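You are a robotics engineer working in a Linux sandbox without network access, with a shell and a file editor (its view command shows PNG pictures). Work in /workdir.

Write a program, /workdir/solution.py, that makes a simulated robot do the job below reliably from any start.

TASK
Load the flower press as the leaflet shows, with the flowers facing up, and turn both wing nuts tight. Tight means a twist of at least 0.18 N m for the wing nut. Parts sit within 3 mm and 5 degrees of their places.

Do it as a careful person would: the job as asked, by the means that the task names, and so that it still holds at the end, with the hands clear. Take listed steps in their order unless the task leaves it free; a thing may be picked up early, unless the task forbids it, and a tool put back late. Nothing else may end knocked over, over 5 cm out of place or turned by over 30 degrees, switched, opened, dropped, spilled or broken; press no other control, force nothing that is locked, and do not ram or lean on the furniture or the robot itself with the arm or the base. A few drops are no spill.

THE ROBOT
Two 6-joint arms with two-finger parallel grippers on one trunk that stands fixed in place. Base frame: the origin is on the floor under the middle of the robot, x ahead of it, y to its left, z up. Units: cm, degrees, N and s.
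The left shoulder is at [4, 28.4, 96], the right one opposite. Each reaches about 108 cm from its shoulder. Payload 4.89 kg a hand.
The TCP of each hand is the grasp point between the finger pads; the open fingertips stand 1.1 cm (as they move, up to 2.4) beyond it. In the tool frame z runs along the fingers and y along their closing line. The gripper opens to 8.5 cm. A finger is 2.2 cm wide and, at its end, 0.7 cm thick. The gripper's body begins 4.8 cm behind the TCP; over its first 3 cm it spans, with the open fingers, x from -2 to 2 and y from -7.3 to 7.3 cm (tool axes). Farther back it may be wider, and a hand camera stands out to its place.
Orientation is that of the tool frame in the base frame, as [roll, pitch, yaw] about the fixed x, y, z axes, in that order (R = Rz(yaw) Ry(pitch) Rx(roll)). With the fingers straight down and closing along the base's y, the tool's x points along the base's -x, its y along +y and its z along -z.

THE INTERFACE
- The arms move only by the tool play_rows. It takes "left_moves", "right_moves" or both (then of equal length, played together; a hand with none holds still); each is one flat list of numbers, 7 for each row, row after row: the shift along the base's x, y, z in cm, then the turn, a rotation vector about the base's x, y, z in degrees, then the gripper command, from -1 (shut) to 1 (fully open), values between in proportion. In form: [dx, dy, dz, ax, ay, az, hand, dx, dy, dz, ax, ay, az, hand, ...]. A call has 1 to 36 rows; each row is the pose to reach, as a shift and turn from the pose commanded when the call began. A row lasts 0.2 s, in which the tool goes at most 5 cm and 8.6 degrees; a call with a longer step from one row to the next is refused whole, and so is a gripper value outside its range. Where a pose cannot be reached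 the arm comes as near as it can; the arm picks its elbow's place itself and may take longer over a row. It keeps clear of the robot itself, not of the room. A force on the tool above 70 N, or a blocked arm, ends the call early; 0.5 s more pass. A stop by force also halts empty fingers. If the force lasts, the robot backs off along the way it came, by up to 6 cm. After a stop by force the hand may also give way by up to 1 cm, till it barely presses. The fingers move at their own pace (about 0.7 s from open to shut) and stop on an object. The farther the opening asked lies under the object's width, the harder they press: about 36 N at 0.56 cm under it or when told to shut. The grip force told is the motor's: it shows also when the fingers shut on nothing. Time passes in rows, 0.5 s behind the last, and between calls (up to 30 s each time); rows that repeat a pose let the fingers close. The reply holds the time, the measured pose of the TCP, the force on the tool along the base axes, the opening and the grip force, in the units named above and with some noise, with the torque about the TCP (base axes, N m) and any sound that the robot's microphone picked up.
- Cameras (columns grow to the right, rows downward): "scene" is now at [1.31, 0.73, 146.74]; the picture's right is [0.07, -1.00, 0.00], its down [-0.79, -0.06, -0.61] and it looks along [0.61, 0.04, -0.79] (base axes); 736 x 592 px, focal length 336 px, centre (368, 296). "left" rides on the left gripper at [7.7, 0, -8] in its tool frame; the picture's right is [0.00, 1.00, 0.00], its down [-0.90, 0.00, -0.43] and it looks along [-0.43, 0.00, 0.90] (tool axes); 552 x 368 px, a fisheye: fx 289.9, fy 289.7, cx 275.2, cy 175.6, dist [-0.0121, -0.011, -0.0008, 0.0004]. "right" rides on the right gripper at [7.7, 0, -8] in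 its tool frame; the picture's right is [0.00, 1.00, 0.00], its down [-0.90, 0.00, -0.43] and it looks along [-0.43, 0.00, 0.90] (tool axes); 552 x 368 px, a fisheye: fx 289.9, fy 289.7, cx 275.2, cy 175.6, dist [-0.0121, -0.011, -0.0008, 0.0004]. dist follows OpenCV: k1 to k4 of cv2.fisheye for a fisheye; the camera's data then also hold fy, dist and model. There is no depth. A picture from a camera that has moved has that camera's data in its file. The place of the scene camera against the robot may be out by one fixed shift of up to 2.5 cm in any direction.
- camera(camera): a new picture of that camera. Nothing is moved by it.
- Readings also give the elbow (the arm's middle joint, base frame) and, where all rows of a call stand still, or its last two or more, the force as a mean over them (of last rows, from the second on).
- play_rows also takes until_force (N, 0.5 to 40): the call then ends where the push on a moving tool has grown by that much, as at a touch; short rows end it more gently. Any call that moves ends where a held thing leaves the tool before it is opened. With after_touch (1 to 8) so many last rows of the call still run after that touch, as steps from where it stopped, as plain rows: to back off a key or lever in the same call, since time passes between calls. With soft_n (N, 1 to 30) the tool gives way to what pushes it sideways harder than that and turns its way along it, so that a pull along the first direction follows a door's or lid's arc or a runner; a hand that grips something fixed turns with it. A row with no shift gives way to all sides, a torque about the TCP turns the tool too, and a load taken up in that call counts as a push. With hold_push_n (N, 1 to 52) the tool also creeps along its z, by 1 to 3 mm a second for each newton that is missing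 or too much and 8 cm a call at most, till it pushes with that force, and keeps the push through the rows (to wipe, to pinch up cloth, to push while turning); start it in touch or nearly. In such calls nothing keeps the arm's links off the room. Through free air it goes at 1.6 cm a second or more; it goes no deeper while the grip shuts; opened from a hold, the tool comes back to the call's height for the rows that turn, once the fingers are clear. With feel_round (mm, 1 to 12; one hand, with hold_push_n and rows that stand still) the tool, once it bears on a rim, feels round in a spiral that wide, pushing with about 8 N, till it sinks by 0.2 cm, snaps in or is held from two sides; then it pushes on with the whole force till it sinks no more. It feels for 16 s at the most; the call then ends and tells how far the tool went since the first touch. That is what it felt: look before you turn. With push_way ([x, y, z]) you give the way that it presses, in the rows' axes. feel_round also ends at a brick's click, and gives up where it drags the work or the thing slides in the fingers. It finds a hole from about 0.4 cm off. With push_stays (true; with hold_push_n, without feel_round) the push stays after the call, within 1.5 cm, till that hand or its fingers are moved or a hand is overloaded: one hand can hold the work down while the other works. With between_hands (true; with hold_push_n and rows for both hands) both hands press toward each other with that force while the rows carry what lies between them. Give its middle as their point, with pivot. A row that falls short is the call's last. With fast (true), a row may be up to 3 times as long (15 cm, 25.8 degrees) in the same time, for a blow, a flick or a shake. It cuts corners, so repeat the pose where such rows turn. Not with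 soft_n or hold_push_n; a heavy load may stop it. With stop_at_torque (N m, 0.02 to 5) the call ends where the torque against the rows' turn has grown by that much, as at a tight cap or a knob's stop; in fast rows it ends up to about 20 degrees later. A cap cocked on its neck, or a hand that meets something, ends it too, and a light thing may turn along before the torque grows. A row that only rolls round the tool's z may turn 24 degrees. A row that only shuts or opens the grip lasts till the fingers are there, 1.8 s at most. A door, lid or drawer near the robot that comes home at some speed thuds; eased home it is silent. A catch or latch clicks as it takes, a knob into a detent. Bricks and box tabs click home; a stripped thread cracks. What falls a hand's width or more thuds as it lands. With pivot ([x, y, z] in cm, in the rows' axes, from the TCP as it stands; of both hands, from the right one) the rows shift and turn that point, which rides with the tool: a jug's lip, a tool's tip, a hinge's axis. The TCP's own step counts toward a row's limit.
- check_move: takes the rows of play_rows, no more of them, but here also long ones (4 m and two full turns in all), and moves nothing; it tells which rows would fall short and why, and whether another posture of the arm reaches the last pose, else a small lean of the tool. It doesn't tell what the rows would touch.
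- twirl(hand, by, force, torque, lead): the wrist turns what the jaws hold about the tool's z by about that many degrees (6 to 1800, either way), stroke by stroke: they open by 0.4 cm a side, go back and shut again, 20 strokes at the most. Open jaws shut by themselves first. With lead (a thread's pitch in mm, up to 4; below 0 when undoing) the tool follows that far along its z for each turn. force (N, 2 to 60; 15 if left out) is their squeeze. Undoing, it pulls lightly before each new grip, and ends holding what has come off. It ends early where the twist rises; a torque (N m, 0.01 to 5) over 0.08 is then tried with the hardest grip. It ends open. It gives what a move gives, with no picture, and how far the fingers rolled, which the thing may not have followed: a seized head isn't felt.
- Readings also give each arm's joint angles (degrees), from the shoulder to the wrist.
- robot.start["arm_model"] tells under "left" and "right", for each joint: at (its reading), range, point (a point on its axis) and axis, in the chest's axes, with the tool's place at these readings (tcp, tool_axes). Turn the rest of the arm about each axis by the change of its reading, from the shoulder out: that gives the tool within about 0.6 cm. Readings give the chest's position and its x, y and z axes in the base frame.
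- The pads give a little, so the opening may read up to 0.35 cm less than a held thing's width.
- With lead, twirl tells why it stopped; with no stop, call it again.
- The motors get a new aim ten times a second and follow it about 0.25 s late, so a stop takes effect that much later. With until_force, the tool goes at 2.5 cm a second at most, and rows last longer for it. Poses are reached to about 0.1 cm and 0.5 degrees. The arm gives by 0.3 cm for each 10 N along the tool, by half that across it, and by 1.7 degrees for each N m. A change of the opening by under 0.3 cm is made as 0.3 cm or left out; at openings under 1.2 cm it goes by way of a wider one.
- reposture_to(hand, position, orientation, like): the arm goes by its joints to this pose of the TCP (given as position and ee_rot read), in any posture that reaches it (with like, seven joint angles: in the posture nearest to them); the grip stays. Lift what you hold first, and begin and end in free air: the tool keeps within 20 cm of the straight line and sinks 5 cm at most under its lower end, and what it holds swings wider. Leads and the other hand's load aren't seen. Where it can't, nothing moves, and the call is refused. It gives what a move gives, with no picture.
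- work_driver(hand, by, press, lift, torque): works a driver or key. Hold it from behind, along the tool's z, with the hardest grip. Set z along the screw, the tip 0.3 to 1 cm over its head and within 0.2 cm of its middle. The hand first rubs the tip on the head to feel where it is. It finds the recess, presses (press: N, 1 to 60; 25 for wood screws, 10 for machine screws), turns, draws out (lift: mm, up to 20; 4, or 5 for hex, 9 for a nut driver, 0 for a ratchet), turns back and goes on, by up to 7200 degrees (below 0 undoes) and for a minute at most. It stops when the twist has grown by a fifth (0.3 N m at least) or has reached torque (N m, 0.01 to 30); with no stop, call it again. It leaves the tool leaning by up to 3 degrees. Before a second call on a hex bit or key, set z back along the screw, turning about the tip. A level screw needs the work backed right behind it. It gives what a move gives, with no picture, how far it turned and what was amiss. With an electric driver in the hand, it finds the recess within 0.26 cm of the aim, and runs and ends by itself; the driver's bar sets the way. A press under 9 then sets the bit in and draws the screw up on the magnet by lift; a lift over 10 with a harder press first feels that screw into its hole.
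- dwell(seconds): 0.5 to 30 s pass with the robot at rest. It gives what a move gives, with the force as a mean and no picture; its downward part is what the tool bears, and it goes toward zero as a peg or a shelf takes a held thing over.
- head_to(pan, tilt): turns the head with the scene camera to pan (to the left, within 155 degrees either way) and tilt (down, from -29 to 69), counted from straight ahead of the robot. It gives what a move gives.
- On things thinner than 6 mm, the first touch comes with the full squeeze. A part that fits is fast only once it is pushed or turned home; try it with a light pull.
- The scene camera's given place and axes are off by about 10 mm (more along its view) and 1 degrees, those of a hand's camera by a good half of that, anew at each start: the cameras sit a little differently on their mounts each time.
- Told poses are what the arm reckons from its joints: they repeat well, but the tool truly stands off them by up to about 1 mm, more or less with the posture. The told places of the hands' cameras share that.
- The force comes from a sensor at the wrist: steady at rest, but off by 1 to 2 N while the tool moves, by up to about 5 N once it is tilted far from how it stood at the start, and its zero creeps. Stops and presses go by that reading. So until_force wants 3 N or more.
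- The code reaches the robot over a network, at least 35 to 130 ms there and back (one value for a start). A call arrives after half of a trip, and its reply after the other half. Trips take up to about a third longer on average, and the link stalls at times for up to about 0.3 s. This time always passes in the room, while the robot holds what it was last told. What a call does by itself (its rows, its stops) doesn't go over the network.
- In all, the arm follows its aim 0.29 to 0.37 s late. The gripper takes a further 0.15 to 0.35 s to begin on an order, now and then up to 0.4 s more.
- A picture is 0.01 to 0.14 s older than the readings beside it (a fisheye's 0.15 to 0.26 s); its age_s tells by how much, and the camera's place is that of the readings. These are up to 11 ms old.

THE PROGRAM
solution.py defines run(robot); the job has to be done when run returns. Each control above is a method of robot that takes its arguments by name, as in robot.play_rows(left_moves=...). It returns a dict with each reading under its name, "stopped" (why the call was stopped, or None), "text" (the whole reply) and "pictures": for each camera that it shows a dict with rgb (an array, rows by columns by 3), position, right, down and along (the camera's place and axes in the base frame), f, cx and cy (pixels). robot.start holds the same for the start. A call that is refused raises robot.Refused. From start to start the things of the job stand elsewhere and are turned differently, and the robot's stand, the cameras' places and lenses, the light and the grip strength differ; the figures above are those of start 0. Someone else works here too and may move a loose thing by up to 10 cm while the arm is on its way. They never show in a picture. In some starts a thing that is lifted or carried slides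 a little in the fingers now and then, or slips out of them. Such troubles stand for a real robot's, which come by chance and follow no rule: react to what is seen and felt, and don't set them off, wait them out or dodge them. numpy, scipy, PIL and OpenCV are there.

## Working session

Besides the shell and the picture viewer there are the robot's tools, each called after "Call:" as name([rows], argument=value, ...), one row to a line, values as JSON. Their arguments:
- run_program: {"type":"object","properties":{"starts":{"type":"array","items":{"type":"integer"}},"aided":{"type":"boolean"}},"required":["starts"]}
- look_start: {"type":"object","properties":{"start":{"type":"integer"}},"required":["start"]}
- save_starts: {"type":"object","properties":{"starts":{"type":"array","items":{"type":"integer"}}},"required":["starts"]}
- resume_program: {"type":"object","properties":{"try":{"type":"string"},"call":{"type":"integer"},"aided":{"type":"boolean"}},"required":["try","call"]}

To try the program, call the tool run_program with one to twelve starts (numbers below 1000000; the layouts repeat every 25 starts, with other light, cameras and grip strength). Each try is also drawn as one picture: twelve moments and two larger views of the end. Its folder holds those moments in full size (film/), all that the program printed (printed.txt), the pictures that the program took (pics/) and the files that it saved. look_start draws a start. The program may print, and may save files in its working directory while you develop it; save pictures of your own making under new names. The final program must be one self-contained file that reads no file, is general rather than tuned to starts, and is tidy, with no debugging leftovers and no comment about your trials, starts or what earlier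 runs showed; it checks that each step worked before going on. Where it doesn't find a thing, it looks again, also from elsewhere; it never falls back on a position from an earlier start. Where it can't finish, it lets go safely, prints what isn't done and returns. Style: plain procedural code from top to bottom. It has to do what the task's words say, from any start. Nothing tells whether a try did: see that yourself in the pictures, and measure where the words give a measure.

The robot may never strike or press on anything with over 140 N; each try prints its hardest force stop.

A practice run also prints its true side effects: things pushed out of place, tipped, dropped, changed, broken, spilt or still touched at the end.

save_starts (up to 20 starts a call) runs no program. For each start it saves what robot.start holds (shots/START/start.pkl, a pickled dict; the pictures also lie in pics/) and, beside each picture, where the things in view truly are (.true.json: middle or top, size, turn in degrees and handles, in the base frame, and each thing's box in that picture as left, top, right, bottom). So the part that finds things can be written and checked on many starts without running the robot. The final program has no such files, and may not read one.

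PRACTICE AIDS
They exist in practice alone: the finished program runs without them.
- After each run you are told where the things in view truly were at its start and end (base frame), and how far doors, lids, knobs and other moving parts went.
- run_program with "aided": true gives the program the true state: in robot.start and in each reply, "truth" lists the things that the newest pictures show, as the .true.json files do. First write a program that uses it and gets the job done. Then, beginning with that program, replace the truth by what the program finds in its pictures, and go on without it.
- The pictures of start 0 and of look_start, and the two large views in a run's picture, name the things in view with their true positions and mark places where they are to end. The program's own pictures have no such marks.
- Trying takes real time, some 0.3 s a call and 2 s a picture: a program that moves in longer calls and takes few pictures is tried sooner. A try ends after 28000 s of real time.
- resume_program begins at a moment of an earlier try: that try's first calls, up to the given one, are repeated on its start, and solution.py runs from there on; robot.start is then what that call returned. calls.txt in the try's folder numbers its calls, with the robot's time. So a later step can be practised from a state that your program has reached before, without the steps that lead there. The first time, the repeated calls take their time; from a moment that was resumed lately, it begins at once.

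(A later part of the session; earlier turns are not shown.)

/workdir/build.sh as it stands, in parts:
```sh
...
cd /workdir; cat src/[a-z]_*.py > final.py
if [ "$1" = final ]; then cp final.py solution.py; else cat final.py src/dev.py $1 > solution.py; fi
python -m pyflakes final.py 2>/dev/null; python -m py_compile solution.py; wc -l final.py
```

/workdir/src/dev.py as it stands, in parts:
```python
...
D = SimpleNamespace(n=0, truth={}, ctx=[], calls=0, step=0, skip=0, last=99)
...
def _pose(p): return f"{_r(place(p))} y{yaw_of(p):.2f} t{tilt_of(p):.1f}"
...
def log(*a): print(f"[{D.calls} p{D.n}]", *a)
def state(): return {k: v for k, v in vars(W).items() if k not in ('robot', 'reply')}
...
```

```bash
cd /workdir && python - <<'E'
s=open('src/dev.py').read()
s=s.replace('''def log(*a): print(f"[{D.calls} p{D.n}]", *a)''','''import builtins
def print(*a):
    builtins.print(*a, file=open('log.txt', 'a'))
    if str(a[0]).startswith('Stopped'): builtins.print(str(a[0])[:110])
def log(*a): print(f"[{D.calls} p{D.n}]", *a)''')
open('src/dev.py','w').write(s)
E
for s in 201 203 204 210; do echo == $s; head -12 runs/037_start$s/printed.txt | cut -c1-260; done; grep -H "survey" runs/037*/printed.txt | sed 's/.*start\([0-9]*\).* base/\1/'
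```

```text
== 201
[23 p10] calibrate left top 74.95 mount [-0.63, 0.45, -0.38, 0.31, 0.31, 0.11]
[42 p18] calibrate right top 75.06 mount [-0.31, -0.05, -0.73, -0.38, 0.08, -0.33]
[42 p18] survey [('plate', [84.3, -13.8]), ('plain', [41.0, 17.7]), ('plain', [52.9, 29.5]), ('plain', [96.4, -2.1]), ('blue', [90.6, -8.0]), ('pink', [47.0, 23.6]), ('yellow', [58.9, 35.5])] base [85.91, -13.28, 75.01] y134.90 t0.0
[45 p19] sight_card right pink True [47.03, 23.56, 76.12] y-45.22 t0.0 T[47.0, 23.6, 76.2] y-45.0 t0
[52 p19] take right pink w5.4 f34.0 tilt 0 q[47.0, 48.0, 0.0, 71.0, 120.0, 90.0, -88.0]
[53 p19] DROP pink 0.11 [51.07, 19.41, 84.06] y-31.40 t5.0
Trying again: dropped on purpose
[58 p19] recover recovered
[62 p20] spot_card pink True [51.0, 19.45, 75.93] y-32.49 t0.0 T[51.0, 19.5, 76.2] y-33.0 t0
[64 p21] sight_card left pink True [50.98, 19.46, 75.99] y-32.70 t0.0 T[51.0, 19.5, 76.2] y-33.0 t0
[70 p21] take left pink w5.4 f34.2 tilt 16 q[14.0, 27.0, 0.0, 107.0, 119.0, 95.0, 162.0]
[75 p23] check_grip pink d[-0.01, 0.02, -0.07] [0.0, -0.0, 0.0] world [80.86, -15.53, 84.11] y47.94 t19.9 T[80.8, -15.5, 84.2] y48.0 t20
== 203
[23 p10] calibrate left top 74.97 mount [0.42, 0.41, -0.86, 0.61, 0.26, -0.33]
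[42 p18] calibrate right top 75.00 mount [0.0, 0.07, 1.02, 0.46, 0.03, 0.34]
[42 p18] survey [('plate', [84.7, -28.1]), ('plain', [53.0, 15.4]), ('plain', [41.1, 3.5]), ('plain', [96.8, -16.0]), ('pink', [47.0, 9.5]), ('yellow', [59.0, 21.3]), ('blue', [90.7, -22.1])] base [86.28, -27.38, 74.99] y134.82 t0.0
[45 p19] sight_card right pink True [47.04, 9.52, 75.99] y-45.04 t0.0 T[47.0, 9.5, 76.2] y-45.0 t0
[51 p19] take right pink w5.4 f25.4 tilt 0 q[39.0, 36.0, 0.0, 95.0, 131.0, 90.0, -96.0]
[52 p19] DROP pink 0.28 [57.92, -0.98, 84.29] y-32.12 t4.7
Trying again: dropped on purpose
[57 p19] recover recovered
[60 p20] spot_card pink True [58.08, -1.35, 78.33] y-34.39 t20.8 T[57.9, -1.4, 78.5] y-34.0 t21
[62 p21] sight_card right pink True [58.03, -1.3, 78.36] y-34.38 t21.0 T[57.9, -1.4, 78.5] y-34.0 t21
[68 p21] take right pink w5.4 f28.4 tilt 11 q[25.0, 31.0, 0.0, 104.0, 145.0, 86.0, 57.0]
Trying again: the press is not at its place
== 204
[23 p10] calibrate left top 74.95 mount [-0.53, 0.34, -1.06, -0.23, 0.12, 0.03]
[42 p18] calibrate right top 74.98 mount [0.83, 0.16, -1.11, 0.05, -0.3, 0.69]
[42 p18] survey [('yellow', [55.3, 39.1]), ('plate', [81.3, -10.3]), ('blue', [87.0, -4.5]), ('pink', [43.5, 27.1]), ('plain', [49.3, 33.1]), ('plain', [37.5, 21.2]), ('plain', [93.0, 1.4])] base [68.84, 14.86, 74.97] y134.60 t0.0
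[45 p19] sight_card left pink True [43.43, 27.19, 75.99] y-44.92 t0.0 T[43.4, 27.2, 76.2] y-45.0 t0
[54 p19] take left pink w5.4 f20.9 tilt 0 q[3.0, 10.0, 0.0, 137.0, 147.0, 90.0, 138.0]
[57 p20] check_grip pink d[0.01, 0.04, 0.06] [-0.0, 0.7, -0.4] world [65.48, 11.53, 84.06] y45.01 t0.7 T[65.4, 11.5, 84.3] y45.0 t0
[61 p21] check_grip pink d[-0.02, -0.01, -0.08] [0.0, -0.7, 0.3] world [68.61, 14.94, 80.37] y134.83 t0.5 T[68.6, 14.9, 80.5] y135.0 t0
[66 p22] load_layer pink -> True at 198.8
[68 p23] spot_card plain False [49.35, 33.12, 75.97] y-44.60 t0.0 T[49.3, 33.1, 76.2] y-45.0 t0
[68 p23] sight_card left plain False [49.35, 33.12, 75.97] y-44.60 t0.0 T[49.3, 33.1, 76.2] y-45.0 t0
[68 p23] load_layer plain -> False at 202.0
[70 p24] spot_card plain True [49.38, 33.14, 76.01] y-44.92 t0.0 T[49.3, 33.1, 76.2] y-45.0 t0
== 210
Stopped: not all parts of the press are in sight. Not done: loading layer 1 (pink), loading layer 2 (plain), loading layer 3 (blue), loading layer 4 (plain), loading layer 5 (yellow), loading layer 6 (plain), loading layer 7 (plate), fitting a washer, fitting 
[38 p12] real time 294 cpu 44
200 [68.07, 9.85, 74.93] y73.31 t0.0
201 [85.91, -13.28, 75.01] y134.90 t0.0
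202 [79.25, 0.89, 74.94] y20.61 t0.0
203 [86.28, -27.38, 74.99] y134.82 t0.0
204 [68.84, 14.86, 74.97] y134.60 t0.0
205 [67.59, 28.21, 74.91] y125.01 t0.0
206 [76.77, 13.63, 74.99] y150.92 t0.0
207 [72.62, 15.05, 74.91] y124.49 t0.0
208 [72.32, 4.33, 75.0] y134.87 t0.0
209 [59.57, -26.85, 74.94] y148.54 t0.0
211 [72.17, 25.53, 74.99] y134.91 t0.0
```

```bash
cd /workdir && ls && wc -l src/*.py && cat build.sh && cat src/a_head.py src/b_arms.py
```

```text
__pycache__
build.sh
cal1.py
cal18.npy
cam0.py
col.py
crop.py
dry.py
e1.py
e2.py
ed.py
exp.py
exp2.py
final.py
geo1.py
geo2.py
kin0.py
leaf.py
lib0.py
lib1.py
lib2.py
m.png
m2.png
m3.png
mleft.png
mont.py
mounts.pkl
mright.png
o1.txt
o2.txt
pics
recal.py
resume.py
runs
shots
show.py
solution.py
src
src_v1
src_v2
start0
t_a.py
t_b.py
t_b2.py
t_b3.py
t_dry.py
t_find.py
t_g.py
t_m.py
t_n.py
t_n2.py
t_o.py
t_plan.py
t_s.py
t_t.py
tab.py
x_drop.py
x_flat.py
x_last.py
  169 src/a_head.py
  265 src/b_arms.py
  293 src/c_vision.py
  114 src/d_small.py
   85 src/dev.py
  175 src/e_survey.py
  205 src/f_grip.py
  183 src/g_layers.py
  134 src/h_washers.py
  248 src/i_nuts.py
   65 src/z_run.py
 1936 total
#!/bin/bash
# build.sh [final] [extra]
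cd /workdir; cat src/[a-z]_*.py > final.py
if [ "$1" = final ]; then cp final.py solution.py; else cat final.py src/dev.py $1 > solution.py; fi
python -m pyflakes final.py 2>/dev/null; python -m py_compile solution.py; wc -l final.py
"""Loads the flower press as its leaflet shows and turns both wing nuts tight.

Lengths are in cm, angles in degrees. A pose is a 4 x 4 matrix in the base frame.
A part's frame stands in the middle of its underside, with x along its length.
"""
from contextlib import suppress
from itertools import product
from types import SimpleNamespace

import cv2
import numpy as np
from numpy.linalg import inv, norm
from scipy.optimize import minimize
from scipy.spatial.transform import Rotation

HANDS = ("left", "right")
X, Y, Z = np.eye(3)

# The kit. The leaflet's order of layers, from the base up.
ORDER = ("pink", "plain", "blue", "plain", "yellow", "plain", "plate")
BOARD = np.array([76.0, 34.0])
RAIL, RAIL_X = np.array([0.8, 4.4, 1.0]), 5.5
BASE = np.array([19.8, 8.0, 1.8])
BOLT_X, BOLT_TOP, BOLT_RADIUS, HOLE_RADIUS = 8.0, 6.3, 0.29, 0.37
BLOTTER = np.array([19.0, 5.4, 0.4])
PLATE = np.array([19.0, 5.4, 1.2])
WASHER = np.array([2.2, 2.2, 0.2])
NUT, PITCH = np.array([3.6, 1.5, 1.9]), 0.1
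HUB_RADIUS, HUB_FLATS, HUB_HEIGHT = 0.75, 1.39, 0.9
WING = np.array([(0.7, 0.25), (1.6, 0.75), (1.8, 1.4), (1.45, 1.87), (1.05, 1.8), (0.6, 0.9)])
WING_THICK, WING_WIDTH = 0.28, 1.0
SIDES = (-1, 1)

# The twist to tighten to, in N m: well above the 0.18 asked, and below what would turn the whole press.
TIGHT = 0.35

# How each part differs from the board's wood in log brightness, red/green and green/blue.
TINTS = {"plain": (0.47, -0.15, -0.25), "pink": (0.29, 0.07, -0.33), "blue": (0.30, -0.35, -0.50),
         "yellow": (0.30, -0.05, 0.40), "plate": (-0.50, 0.17, 0.01)}

# The hand, in the tool frame.
CAMERA = np.array([7.7, 0.0, -8.0])
HAND_BALLS = np.array([(0, 4.6, -6.3, 2.4), (0, -4.6, -6.3, 2.4), (0, 0, -9.5, 4.0), (0, 0, -15, 4.5),
                       (0, 0, -24, 6.5), (7.9, 0, -9.0, 2.6), (5.0, 0, -11.0, 2.0)])
FULL_OPEN = 8.5
GIVE = 0.03  # cm for each newton along the tool

# What the program knows as it goes.
W = SimpleNamespace()


class Trouble(Exception):
    """A step did not work out."""


# ---------------------------------------------------------------- geometry

def shift(vector):
    pose = np.eye(4)
    pose[:3, 3] = vector
    return pose


def twist(vector):
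    """The turn given by a rotation vector."""
    pose = np.eye(4)
    pose[:3, :3] = cv2.Rodrigues(np.radians(np.asarray(vector, float)))[0]
    return pose


def nudge(six):
    return shift(six[:3]) @ twist(six[3:6])


def turn_of(pose):
    return Rotation.from_matrix(pose[:3, :3]).as_rotvec(degrees=True)


def place(pose):
    return pose[:3, 3]


def axes(pose):
    return shift(-place(pose)) @ pose


def carried(pose, points):
    return np.asarray(points, float) @ pose[:3, :3].T + place(pose)


def yaw_of(pose):
    return np.degrees(np.arctan2(pose[1, 0], pose[0, 0]))


def tilt_of(pose):
    """The angle between a pose's z axis and the vertical."""
    return np.degrees(np.arccos(min(1.0, abs(pose[2, 2]))))


def level(position, yaw=0.0):
    return shift(position) @ twist(Z * yaw)


def down(yaw, tilt=0.0, lean=0.0):
    """Fingers down, camera looking toward yaw; tilt points them forward, lean to the side."""
    return twist(Z * yaw) @ twist(-Y * tilt) @ twist(X * lean) @ twist(Y * 180)


def sind(angle):
    return np.sin(np.radians(angle))


def cosd(angle):
    return np.cos(np.radians(angle))


def ring(count):
    angles = np.arange(count) * 360 / count
    return np.stack([cosd(angles), sind(angles), 0 * angles], -1)


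def about(point, angle):
    """The turn about the vertical through a point."""
    return level(point, angle) @ shift(-np.asarray(point))


def cheapest(options):
    return min(options, key=lambda option: option[0])


def size_of(kind):
    return {"plate": PLATE, "washer": WASHER, "nut": NUT}.get(kind, BLOTTER)


def nut_pieces():
    """The corners of the nut's eight-sided hub and of its two wings."""
    hub = np.vstack([HUB_RADIUS * ring(8), HUB_RADIUS * ring(8) + Z * HUB_HEIGHT])
    return [hub] + [np.array([(side * x, y * WING_THICK / 2, z) for x, z in WING for y in SIDES]) for side in SIDES]


def shape_of(kind):
    """Points that span a part."""
    if kind == "nut":
        return np.vstack(nut_pieces())
    return np.array(list(product(np.linspace(-0.5, 0.5, 9), (-0.5, 0, 0.5), (0, 1)))) * size_of(kind)


def box(pose, size):
    """A box standing on a pose, as its middle pose and half sizes."""
    return pose @ shift(Z * size[2] / 2), np.asarray(size, float) / 2


def gaps(points, boxes):
    """Each point's distance to the nearest box."""
    local = [np.abs((points - place(pose)) @ pose[:3, :3]) - half for pose, half in boxes]
    return norm(np.maximum(local, 0), axis=-1).min(0)


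def screened(eye, sights, boxes):
    """Whether each sight line, from the eye to eye + sight, runs through a box."""
    hit = np.zeros(sights.shape[:-1], bool)
    for pose, half in boxes:
        start, step = (eye - place(pose)) @ pose[:3, :3], sights @ pose[:3, :3] + 1e-9
        one, other = (-half - start) / step, (half - start) / step
        enter, leave = np.minimum(one, other).max(-1), np.maximum(one, other).min(-1)
        hit |= (enter < leave) & (enter < 1) & (leave > 0)
    return hit


# ---------------------------------------------------------------- the arms

def learn_arm(hand):
    model = W.robot.start["arm_model"][hand]
    points, across = np.array(model["point"]), np.array(model["axis"][1])
    to_tool, tool_z = np.array(model["tcp"]) - points[5], np.array(model["tool_axes"])[:, 2]
    return SimpleNamespace(
        side=1 if hand == "left" else -1,
        root=np.array(W.robot.start["chest position"]) + points[0],
        upper=norm(np.cross(points[3] - points[1], across)),
        fore=norm(np.cross(points[4] - points[3], across)),
        aside=abs((points[5] - points[0]) @ across),
        link=norm(np.cross(to_tool, tool_z)), hand=to_tool @ tool_z,
        limits=np.array(model["range"])[[0, 1, 3, 4, 5, 6]])


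def other(hand):
    return HANDS[1 - HANDS.index(hand)]


def posture(hand, pose):
    """The six joint angles for a pose and the place of the forearm's end, or None."""
    arm, along = W.arm[hand], pose[:3, 2]
    wrist = place(pose) - arm.hand * along - arm.root
    radius = norm(wrist[:2])
    if radius < arm.aside + 1:
        return None
    swing = np.arctan2(wrist[1], wrist[0]) + arm.side * np.arcsin(arm.aside / radius)
    out = np.array([np.cos(swing), np.sin(swing), 0])
    across = np.array([-out[1], out[0], 0])
    link = ((along @ out) * Z - along[2] * out) / (np.hypot(along @ out, along[2]) + 1e-9)
    end = wrist - arm.link * link
    far, high = end @ out, end[2]
    bend = (far ** 2 + high ** 2 - arm.upper ** 2 - arm.fore ** 2) / (2 * arm.upper * arm.fore)
    if abs(bend) > 1:
        return None
    elbow = np.arccos(bend)
    shoulder = np.arctan2(far, high) - np.arctan2(arm.fore * np.sin(elbow), arm.upper + arm.fore * bend)
    angles = [-arm.side * swing, shoulder, elbow, shoulder + elbow + np.arctan2(link[2], link @ out),
              np.arccos(-arm.side * across @ along),
              np.arctan2(-arm.side * link @ pose[:3, 1], -link @ pose[:3, 0])]
    return np.degrees(angles), arm.root + end


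def tip(width):
    """How far the fingertips stand beyond the TCP at an opening."""
    return 1.1 + 0.935 * (np.sqrt(5.715 ** 2 - (width / 2 - 0.49) ** 2) - 4.30)


def fingers(width):
    """Points on the fingers and their links at an opening, in the tool frame."""
    profile = ((1.1, 0.0, 0.0), (1.1, 0.7, 0.0), (1.1, 1.1, 1.2), (1.1, 1.4, 2.6), (1.9, 3.0, 4.6))
    return np.array([(along * half, side * (width / 2 + out), tip(width) - back)
                     for (half, out, back), along, side in product(profile, (-1, 0, 1), SIDES)])


def load(hand):
    """Points on what a hand holds, in the tool frame."""
    if W.held is None or hand != W.worker:
        return np.zeros((0, 3))
    return carried(W.held.grip, shape_of(W.held.kind))


def strain(hand, pose, margin=1.0):
    """Zero for an easy pose, more near the arm's limits, infinite where it can't or mustn't go."""
    found = posture(hand, pose)
    if found is None:
        return np.inf
    angles, forearm_end = found
    limits = W.arm[hand].limits
    spare = np.minimum(angles - limits[:, 0], limits[:, 1] - angles)
    balls = np.vstack([carried(pose, HAND_BALLS[:, :3]), forearm_end])
    room = (gaps(balls, W.obstacles) - np.append(HAND_BALLS[:, 3], 7.0)).min()
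    apart = norm((balls - W.arm[other(hand)].root)[:, :2], axis=1).min()
    elbow_in = sind(angles[0]) * sind(min(angles[1], 0))
    leeway = min(spare.min() - 2, (spare[2] - 5) / 2, (angles[1] + 36) / 4, (0.35 - elbow_in) / 0.04, (apart - 35) / 3)
    if leeway < margin or room < 0.2 + 0.3 * max(margin, 0):
        return np.inf
    return (max(0, 28 - spare[2]) / 10 + max(0, 12 - spare[5]) / 10 + max(0, abs(angles[0]) - 55) / 15
            + max(0, 2.5 - room) + max(0, 50 - apart) / 6)


def strain_at(hand, pose, rise=7.0):
    """The strain of working at a pose and of coming down to it."""
    return strain(hand, pose) + strain(hand, shift(Z * rise) @ pose)


def wrist_cost(hand, pose):
    """Prefers the middle of the wrist's range."""
    found = posture(hand, pose)
    return np.inf if found is None else abs(found[0][5]) / 300


def swing_and_yaw(pose):
    axis = np.cross(-Z, pose[:3, 2])
    swing = axis / (norm(axis) + 1e-12) * np.degrees(np.arctan2(norm(axis), -pose[2, 2]))
    return swing, yaw_of(twist(-swing) @ pose @ twist(Y * 180))


def line(start, goal, step=4.0, long_way=False):
    """The rows of a straight move, turning the short or the long way round."""
    (swing0, yaw0), (swing1, yaw1) = swing_and_yaw(start), swing_and_yaw(goal)
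    spin = (yaw1 - yaw0 + 180) % 360 - 180
    spin -= np.copysign(360, spin) * long_way
    path = place(goal) - place(start)
    count = int(max(norm(path) / step, (abs(spin) + norm(swing1 - swing0)) / 8)) + 1
    return [shift(place(start) + f * path) @ twist(swing0 + f * (swing1 - swing0)) @ down(yaw0 + f * spin)
            for f in np.arange(1, count + 1) / count]


def passable(hand, rows, parts, margin):
    """Whether the arm can follow the rows and keep the given points of the hand clear."""
    points = np.array([carried(row, parts) for row in rows])
    points = np.vstack([points, (points[1:] + points[:-1]) / 2]).reshape(-1, 3)
    if gaps(points, W.obstacles).min() < 1.0 or any(np.isinf(strain(hand, row, margin)) for row in rows):
        return False
    wrists = [posture(hand, row)[0][5] for row in rows]
    return np.abs(np.diff(wrists)).max(initial=0) < 90


def crossing(hand, start, goal, parts, margin):
    """Rows that go up, across and down to a pose, or None; a long way leads over all that may stand on the board."""
    far = norm((place(goal) - place(start))[:2]) > 14
    for height in W.top + np.roll([0, 6, 10, 13, 17, 22, 30, 38], -2 * far):
        one, two = (shift(Z * max(0, height - end[2, 3])) @ end for end in (start, goal))
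        for long_way in (False, True):
            across = line(one, two, long_way=long_way)
            if passable(hand, [one] + across, parts, margin):
                return line(start, one) + across + line(two, goal)
    return None


def yaw_ahead(hand, target):
    return np.degrees(np.arctan2(*(target - W.arm[hand].root)[1::-1]))


def route(hand, goal, width):
    """Rows to a pose, straight across or else by way of easy poses nearer to the shoulder."""
    start = W.aim[hand]
    parts = np.vstack([fingers(width), fingers(W.width[hand]), load(hand)])
    hubs = [level(W.arm[hand].root, yaw_ahead(hand, place(end))) @ shift((50, 0, 6)) @ down(0) for end in (start, goal)]
    for margin, stops in product((0, -4), ([], hubs[:1], hubs[1:], hubs)):
        poses = [start, *stops, goal]
        legs = [crossing(hand, one, two, parts, margin) for one, two in zip(poses, poses[1:])]
        if all(legs):
            return sum(legs, [])
    raise Trouble(f"the {hand} arm has no way there")


def measured(hand):
    pose = shift(W.reply[hand + "_position"])
    pose[:3, :3] = Rotation.from_euler("xyz", W.reply[hand + "_ee_rot"], degrees=True).as_matrix()
    return pose


def opening(hand):
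    return W.reply[hand + "_gripper_width"]


def play(hand, rows, width=None, rest=2, **options):
    """Leads the hand through the rows. True where a touch or twist that was asked for ended it."""
    if width is not None:
        W.width[hand] = width
    grip = np.clip(2 * W.width[hand] / FULL_OPEN - 1, -1, 1)
    rows = rows + rows[-1:] * rest
    while rows:
        start, numbers, count = W.aim[hand], [], 0
        for row in rows[:36]:
            spin = turn_of(row @ inv(start))
            if norm(spin) > 160:
                break
            numbers += [*(place(row) - place(start)), *spin, grip]
            count += 1
        try:
            W.reply = W.robot.play_rows(**{hand + "_moves": [float(n) for n in numbers]}, **options)
        except W.robot.Refused as refusal:
            raise Trouble(f"a move was refused: {refusal}") from None
        W.aim[hand], rows = rows[count - 1], rows[count:]
        if "hold_push_n" in options:
            creep = Z * (measured(hand)[2, 3] - GIVE * options["hold_push_n"] - W.aim[hand][2, 3])
            W.aim[hand], *rows = [shift(creep) @ row for row in [W.aim[hand]] + rows]
        stopped, short = W.reply["stopped"], "out of reach" in W.reply["text"]
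        if stopped or short:
            W.aim[hand] = measured(hand)
            if stopped and "asked" in stopped:
                return True
            raise Trouble(stopped or f"the {hand} arm fell short")
    return False


def move(hand, goal, width=None, step=4.0, **options):
    return play(hand, line(W.aim[hand], goal, step), width, **options)


def lift(hand, height, **options):
    return move(hand, shift(Z * height) @ W.aim[hand], **options)


def set_opening(hand, width):
    play(hand, [W.aim[hand]], width, rest=3)


def settle(hand, goal):
    """Moves to a pose in free air and takes out what the arm is off by."""
    move(hand, goal)
    for _ in range(3):
        now = measured(hand)
        miss, spin = place(goal) - place(now), turn_of(goal @ inv(now))
        if np.abs(miss).max() < 0.06 and abs(spin[2]) < 0.25 and norm(spin) < 0.8:
            break
        gain = 1.0 if norm(miss) > 0.2 else 0.7
        W.aim[hand] = shift(place(goal) - gain * miss) @ twist(-gain * spin) @ axes(goal)
        move(hand, goal)


def park(hand):
    home = shift(W.arm[hand].root + (38, 22 * W.arm[hand].side, 20)) @ down(40 * W.arm[hand].side)
    if norm(place(W.aim[hand]) - place(home)) > 1:
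        play(hand, route(hand, home, W.width[hand]))


def travel(hand, goal, width=None):
    """Takes the hand to a pose in free air, with the other arm out of the way."""
    park(other(hand))
    W.worker = hand
    if norm(place(measured(hand)) - place(W.aim[hand])) > 0.25:
        W.aim[hand] = measured(hand)
    play(hand, route(hand, goal, W.width[hand] if width is None else width), width)


def loose(*kinds):
    return [thing for thing in W.loose if thing.kind in kinds]


def forget(thing):
    W.loose = [one for one in W.loose if one is not thing]
    survey_obstacles()


def stack_height():
    return BASE[2] + sum(size_of(kind)[2] for kind in W.stack)


def bolt(side, height):
    """The point on a bolt's axis at a height above the board."""
    return carried(W.base, (side * BOLT_X, 0, height))


def things_on_board(but=None):
    """Boxes for the press, the racks' rails, the washers' pegs and the loose parts."""
    boxes = [box(W.base, BASE), box(W.base, (*BLOTTER[:2], stack_height()))]
    boxes += [box(shift(bolt(side, 0)), (0.6, 0.6, BOLT_TOP)) for side in SIDES]
    boxes += [box(shift(bolt(side, BOLT_TOP - 1)), (NUT[0], NUT[0], NUT[2] + 1)) for side in W.nuts]
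    boxes += [box(rack @ shift((side * RAIL_X, 0, -RAIL[2])), RAIL) for rack in W.racks for side in SIDES]
    boxes += [box(shift(peg), (1.2, 1.2, 1.2)) for peg in W.pegs]
    return boxes + [box(thing.pose, size_of(thing.kind)) for thing in W.loose if thing is not but]


def survey_obstacles():
    """What the arms keep clear of: the table, the leaflet and basket behind the board, and what is on it."""
    slope = W.board @ shift((0, 19.3, -1)) @ twist(-X * 28.5)
    W.obstacles = [box(W.board @ shift(-Z * 20), (300, 300, 20)), box(slope @ shift(Y * 20), (110, 40, 32)),
                   box(W.board @ shift(Y * 49), (110, 40, 38))] + things_on_board()
```

```bash
cd /workdir && cat src/c_vision.py
```

```text
# ---------------------------------------------------------------- pictures

def project(view, points):
    local = (np.asarray(points, float) - place(view.pose)) @ view.pose[:3, :3]
    radius = np.hypot(local[..., 0], local[..., 1]) + 1e-12
    angle = np.arctan2(radius, local[..., 2])
    bent = angle * np.polyval(view.lens, angle * angle)
    return view.centre + view.focal * local[..., :2] * (bent / radius)[..., None]


def sight_lines(view, pixels):
    flat = (pixels - view.centre) / view.focal
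    angle = bent = norm(flat, axis=-1, keepdims=True) + 1e-12
    for _ in range(6):
        angle = bent / np.polyval(view.lens, angle * angle)
    return np.concatenate([flat * np.sin(angle) / bent, np.cos(angle)], -1) @ view.pose[:3, :3].T


def pick_pixels(image, pixels):
    spots = pixels.astype(np.float32).reshape(-1, pixels.shape[-2], 2)
    values = cv2.remap(image, spots[..., 0], spots[..., 1], cv2.INTER_LINEAR, borderValue=(np.nan,) * 3)
    return values.reshape(*pixels.shape[:-1], *image.shape[2:])


def sample(view, points):
    return pick_pixels(view.tint, project(view, points))


def top_view(view, centre, radius, pitch):
    """The picture laid out on a level square around a point, and the points of that square."""
    steps = np.arange(-int(radius / pitch), int(radius / pitch) + 1) * pitch
    points = centre + steps[None, :, None] * X + steps[:, None, None] * Y
    return sample(view, points), points


def hand_boxes(tool, width):
    """What hides the view: palm, fingers and their links."""
    boxes = [(tool @ shift(-Z * 9.4), np.array([3.0, 7.0, 3.0])), (tool @ shift(-Z * 6.0), np.array([2.0, 7.0, 1.3]))]
    for side in (-1, 1):
        boxes += [(tool @ shift((0, side * (width / 2 + 0.65), tip(width) - 2.2)), np.array([1.25, 0.75, 2.3])),
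                  (tool @ shift((0, side * (width / 2 + 1.6), tip(width) - 5.4)), np.array([1.9, 1.7, 2.3])),
                  (tool @ shift((0, side * (width / 4 + 3.0), tip(width) - 7.0)), np.array([1.9, 2.8, 1.7]))]
    return boxes


def make_view(picture, hand):
    """A hand's picture as log brightness, red/green and green/blue, blank where the hand hides it."""
    told = shift(carried(measured(hand), CAMERA))
    frame = np.array([picture["right"], picture["down"], picture["along"]]).T
    told[:3, :3] = Rotation.from_matrix(frame).as_matrix()
    red, green, blue = np.log(picture["rgb"].astype(np.float32) + 6).transpose(2, 0, 1)
    view = SimpleNamespace(
        hand=hand, told=told, pose=told @ nudge(W.mount[hand]), tool=measured(hand), covers=[],
        focal=np.array([picture["f"], picture["fy"]]), centre=np.array([picture["cx"], picture["cy"]]),
        lens=[*picture["dist"][::-1], 1.0], tint=np.dstack([(red + green + blue) / 3, red - green, green - blue]))
    pixels = np.dstack(np.meshgrid(np.arange(red.shape[1]), np.arange(red.shape[0])))[::2, ::2]
    hidden = screened(place(view.pose), 30 * sight_lines(view, pixels), hand_boxes(view.tool, opening(hand)))
    view.tint[cv2.resize(hidden.astype(np.uint8), red.shape[::-1]) > 0] = np.nan
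    return view


def look(hand):
    return make_view(W.robot.camera(camera=hand)["pictures"][hand], hand)


def vantage(hand, target, height, yaws, ahead=12.0, tilts=(0, -12, 12, -24, 24, 34)):
    """The easiest pose that has the camera that high over a target, which lies that far ahead of the fingers' line."""
    best = np.inf, None
    for tilt, lean, (rank, yaw) in product(tilts, (0, -12, 12), enumerate(yaws)):
        cost = abs(tilt - tilts[0]) / 8 + abs(lean) / 6 + rank / 20
        if cost >= best[0]:
            continue
        pose = down(yaw, tilt, lean)
        sight = carried(pose, (-sind(ahead), 0, cosd(ahead)))
        pose = shift(target + sight * height / sight[2] - carried(pose, CAMERA)) @ pose
        parts = carried(pose, np.vstack([fingers(0.0), fingers(FULL_OPEN), load(hand)]))
        if gaps(parts, W.obstacles).min() > 1.2:
            best = cheapest([best, (cost + strain(hand, pose), pose)])
    return best


def yaws_from(hand):
    """All headings, the nearest to the hand's present one first."""
    return swing_and_yaw(W.aim[hand])[1] + np.array([0, 30, -30, 60, -60, 90, -90, 120, -120, 150, -150, 180])


def look_at(hand, target, height, yaws=None, width=None, **how):
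    """Takes a picture of a target from about that high, or from higher where the hand has no room."""
    for rise in (0, 3, 7):
        cost, pose = vantage(hand, target, height + rise, yaws_from(hand) if yaws is None else yaws, **how)
        if np.isfinite(cost):
            travel(hand, pose, width)
            return look(hand)
    raise Trouble(f"the {hand} camera can't get there")


def look_round(hand, target, yaw, turns):
    """Close pictures of a small thing from several sides."""
    views = []
    for turn in turns:
        with suppress(Trouble):
            views.append(look_at(hand, target, 14, yaw + turn + np.array([0, 25, -25, 50, -50]), FULL_OPEN, ahead=27))
    if len(views) < 2:
        raise Trouble(f"the {hand} camera can't get round it")
    return views


def nearer_hand(target):
    return min(HANDS, key=lambda hand: vantage(hand, target, 22, yaws_from(hand))[0] + 0.5 * (hand != W.worker))


# ---------------------------------------------------------------- outlines

def box_outline(size, eye):
    """Points on a box's silhouette from an eye in its frame, with their outward and running directions."""
    rows = []
    for axis, sign in product((0, 1), (-1, 1)):
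        outward, running = sign * np.eye(3)[axis], np.eye(3)[1 - axis]
        height = 0.0 if eye @ outward > size[axis] / 2 else size[2]
        half = size[1 - axis] / 2 - 0.2
        for along in np.linspace(-half, half, 36):
            rows.append([outward * size[axis] / 2 + running * along + Z * height, outward, running])
    return np.array(rows)


def circle_outline(centre, radius, count, sign=1):
    return np.stack([centre + radius * ring(count), sign * ring(count), np.cross(Z, ring(count))], 1)


def base_outline(eye):
    """The base's silhouette and those of its bare bolts."""
    rows = list(box_outline(BASE, eye))
    for foot in (X * side * BOLT_X for side in SIDES if side not in W.nuts):
        away = (foot - eye) * (1, 1, 0) / norm((foot - eye)[:2])
        for side, height in product(SIDES, np.linspace(max(stack_height() + 0.5, 4.3), BOLT_TOP - 0.2, 6)):
            outward = side * np.cross(Z, away)
            rows.append([foot + BOLT_RADIUS * outward + Z * height, outward, Z])
        end = circle_outline(foot + Z * (BOLT_TOP - 0.08), BOLT_RADIUS, 20)
        rows += list(end[end[:, 1] @ away > 0.5])
    return np.array(rows)


def top_outline(eye):
    """The upper edges of the top layer."""
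    rows = box_outline(BLOTTER * (1, 1, 0), eye)
    rows[:, 0, 2] = stack_height()
    return rows


def press_outline(eye):
    return np.vstack([base_outline(eye)] + [top_outline(eye)] * bool(W.stack))


def card_outline(kind):
    size = size_of(kind)
    holes = [circle_outline(X * x + Z * size[2], HOLE_RADIUS, 18, -1) for x in (-BOLT_X, BOLT_X)]
    return lambda eye: np.vstack([box_outline(size, eye), *holes])


def washer_outline(eye):
    rim = circle_outline(Z * WASHER[2], WASHER[0] / 2, 48)
    rim[:, 0, 2] *= rim[:, 1] @ eye < WASHER[0] / 2
    return rim


def crossings(view, pose, outline, reach):
    """Where the picture's edges cross an outline, and how strong they are."""
    model = outline(carried(inv(pose), place(view.pose)))
    points = carried(pose, model[:, 0])
    pixels = project(view, points)
    running = project(view, carried(pose, model[:, 0] + 0.01 * model[:, 2])) - pixels
    outward = project(view, carried(pose, model[:, 0] + 0.01 * model[:, 1])) - pixels
    running /= norm(running, axis=1, keepdims=True)
    normals = running[:, ::-1] * (1, -1)
    normals *= np.sign((normals * outward).sum(1, keepdims=True))
    span = max(2.0, reach * view.focal[0] / norm(place(pose) - place(view.pose)))
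    offsets = np.arange(-int(2 * span) - 3, int(2 * span) + 4) / 2
    across = pixels[:, None] + offsets[:, None] * normals[:, None]
    profile = np.mean([pick_pixels(view.tint, across + k * running[:, None]) for k in (-1, 0, 1)], 0)
    steps = norm((profile[:, 4:] - profile[:, :-4]) * (1.0, 1.5, 1.2), axis=-1)
    offsets = offsets[2:-2]
    seen = ~np.isnan(steps).any(1) & ~screened(place(view.pose), points - place(view.pose), view.covers)
    steps = steps[seen]
    peak = (steps * np.exp(-0.5 * (offsets / span) ** 2))[:, 1:-1].argmax(1) + 1
    before, size, after = (steps[np.arange(len(steps)), peak + k] for k in (-1, 0, 1))
    found = offsets[peak] + 0.5 * np.clip((after - before) / (2 * np.maximum(2 * size - before - after, 1e-4)), -2, 2)
    return SimpleNamespace(points=model[seen, 0], endwise=np.abs(model[seen, 1, 0]) > 0.7, normals=normals[seen],
                           pixels=pixels[seen] + found[:, None] * normals[seen], sizes=size)


def misses(view, pose, edges):
    return ((project(view, carried(pose, edges.points)) - edges.pixels) * edges.normals).sum(1)


def descend(residuals, free, freedom, sizes, scale):
    """Robust least squares, with each unknown held to about its freedom."""
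    weights = np.clip(sizes / 0.15, 0, 1)
    for _ in range(4):
        miss = residuals(free)
        slopes = np.array([residuals(free + 1e-3 * unit) - miss for unit in np.eye(len(free))]).T / 1e-3
        trust = weights / (1 + (miss / scale) ** 2)
        free = free - np.linalg.solve(slopes.T @ (trust[:, None] * slopes) + np.diag(freedom ** -2.0),
                                      slopes.T @ (trust * miss) + free / freedom ** 2)
    return free


def fit(views, pose, outline, freedom, reaches=(0.6, 0.35, 0.2, 0.12), needed=40, apart=False):
    """The pose, near the given one, whose outline lies on the pictures' edges, and the share of it that does.

    With apart, the share is that of the ends or of the sides, whichever is the lower.
    """
    def residuals(trial):
        return trial[6] + np.concatenate([misses(view, pose @ nudge(trial), edge) for view, edge in zip(views, edges)])

    free = np.zeros(7)
    for reach in reaches:
        edges = [crossings(view, pose @ nudge(free), outline, reach) for view in views]
        sizes = np.concatenate([edge.sizes for edge in edges])
        if len(sizes) < needed:
            return pose, 0.0
        free = descend(residuals, free, np.append(freedom, 0.3), sizes, max(0.5, 4 * reach))
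    met = (np.abs(residuals(free)) < 1.0 + 0.3 * apart) & (sizes > 0.05)
    endwise = np.concatenate([edge.endwise for edge in edges]) & apart
    return pose @ nudge(free), min(met[group].mean() for group in (endwise, ~endwise) if group.sum() >= 8)


def best_fit(views, guesses, outline, freedom, **how):
    """The best of the fits from several first guesses."""
    best = guesses[0], -1.0
    for guess in guesses:
        best = max(best, fit(views, guess, outline, freedom, **how), key=lambda found: found[1])
        if best[1] > 0.9:
            break
    return best


def find_oblongs(view, centre, radius, size, least=2.6):
    """Poses of level oblongs of a size whose tops lie at the centre's height, best first."""
    pitch = 0.25
    image, points = top_view(view, centre, radius + size[0] / 2 + 1, pitch)
    middle = (len(image) - 1) / 2
    half_length, half_width = (int(round(side / 2 / pitch)) for side in size[:2])
    near = norm(points - centre, axis=-1) < radius
    found = []
    for yaw in range(0, 180, 3):
        spin = cv2.getRotationMatrix2D((middle, middle), yaw, 1)
        turned = cv2.warpAffine(image, spin, image.shape[:2], borderValue=(np.nan,) * 3)
        sides = []
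        for axis, half, window in ((0, half_width, (2 * half_length - 3, 1)), (1, half_length, (1, 2 * half_width - 3))):
            step = np.roll(turned, 2, axis) - np.roll(turned, -2, axis)
            known = cv2.blur(np.isfinite(step[..., 0]).astype(np.float32), window)[..., None]
            step = cv2.blur(np.nan_to_num(step).clip(-0.8, 0.8), window) / np.maximum(known, 0.6)
            sides += [np.roll(step, -half, axis), -np.roll(step, half, axis)]
        heading = sum(sides) * np.float32((0.3, 1.5, 1.5))
        heading /= np.sqrt(np.einsum("ijk,ijk->ij", heading, heading))[..., None] + 1e-6
        votes = [np.tanh(np.einsum("ijk,ijk->ij", side, heading) / 0.2) for side in sides]
        score = (sum(votes) - np.abs(votes[0] - votes[1])) * near
        for row, column in np.argwhere((score > least) & (score == cv2.dilate(score, np.ones((9, 9), np.uint8)))):
            position = carried(level(centre, yaw), points[row, column] - centre) - Z * size[2]
            found.append((score[row, column], level(position, yaw)))
    best = []
    for _, pose in sorted(found, key=lambda option: -option[0]):
        if all(norm(place(pose) - place(kept)) > 3.0 for kept in best):
            best.append(pose)
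    return best


def kind_of(view, pose, size, clutter=()):
    """The kind of layer whose colour an oblong has, against the wood around that no known clutter covers."""
    eye = carried(inv(pose), place(view.pose))
    outline = box_outline(size, eye)
    inner = (outline[:, 0] - 0.35 * outline[:, 1]) * (1, 1, 0) + Z * size[2]
    around = carried(pose, outline[:, 0] + 0.6 * outline[:, 1])
    inside, outside = sample(view, carried(pose, inner)), sample(view, around)
    known = np.isfinite(inside + outside).all(1)
    if known.sum() < 40:
        return None
    if clutter:
        around = np.vstack([around] + [carried(pose, outline[:, 0] + out * outline[:, 1]) for out in (2, 4)])
        bare = ~screened(place(view.pose), 1.5 * (around - place(view.pose)), clutter)
        outside = sample(view, around)[bare & (np.abs(carried(inv(W.board), around)[:, :2]) < BOARD / 2).all(1)]
        outside = outside[np.isfinite(outside).all(1)]
    else:
        outside = outside[known]
    if len(outside) < 10:
        return None
    stress = np.array([0.3, 1.5, 1.0])
    tint = (np.median(inside[known], 0) - np.median(outside, 0)) * stress
    likeness = {kind: tint @ (usual * stress) / norm(tint) / norm(usual * stress) for kind, usual in TINTS.items()}
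    kind = max(likeness, key=likeness.get)
    return kind if likeness[kind] > 0.85 and norm(tint) > 0.1 else None
```

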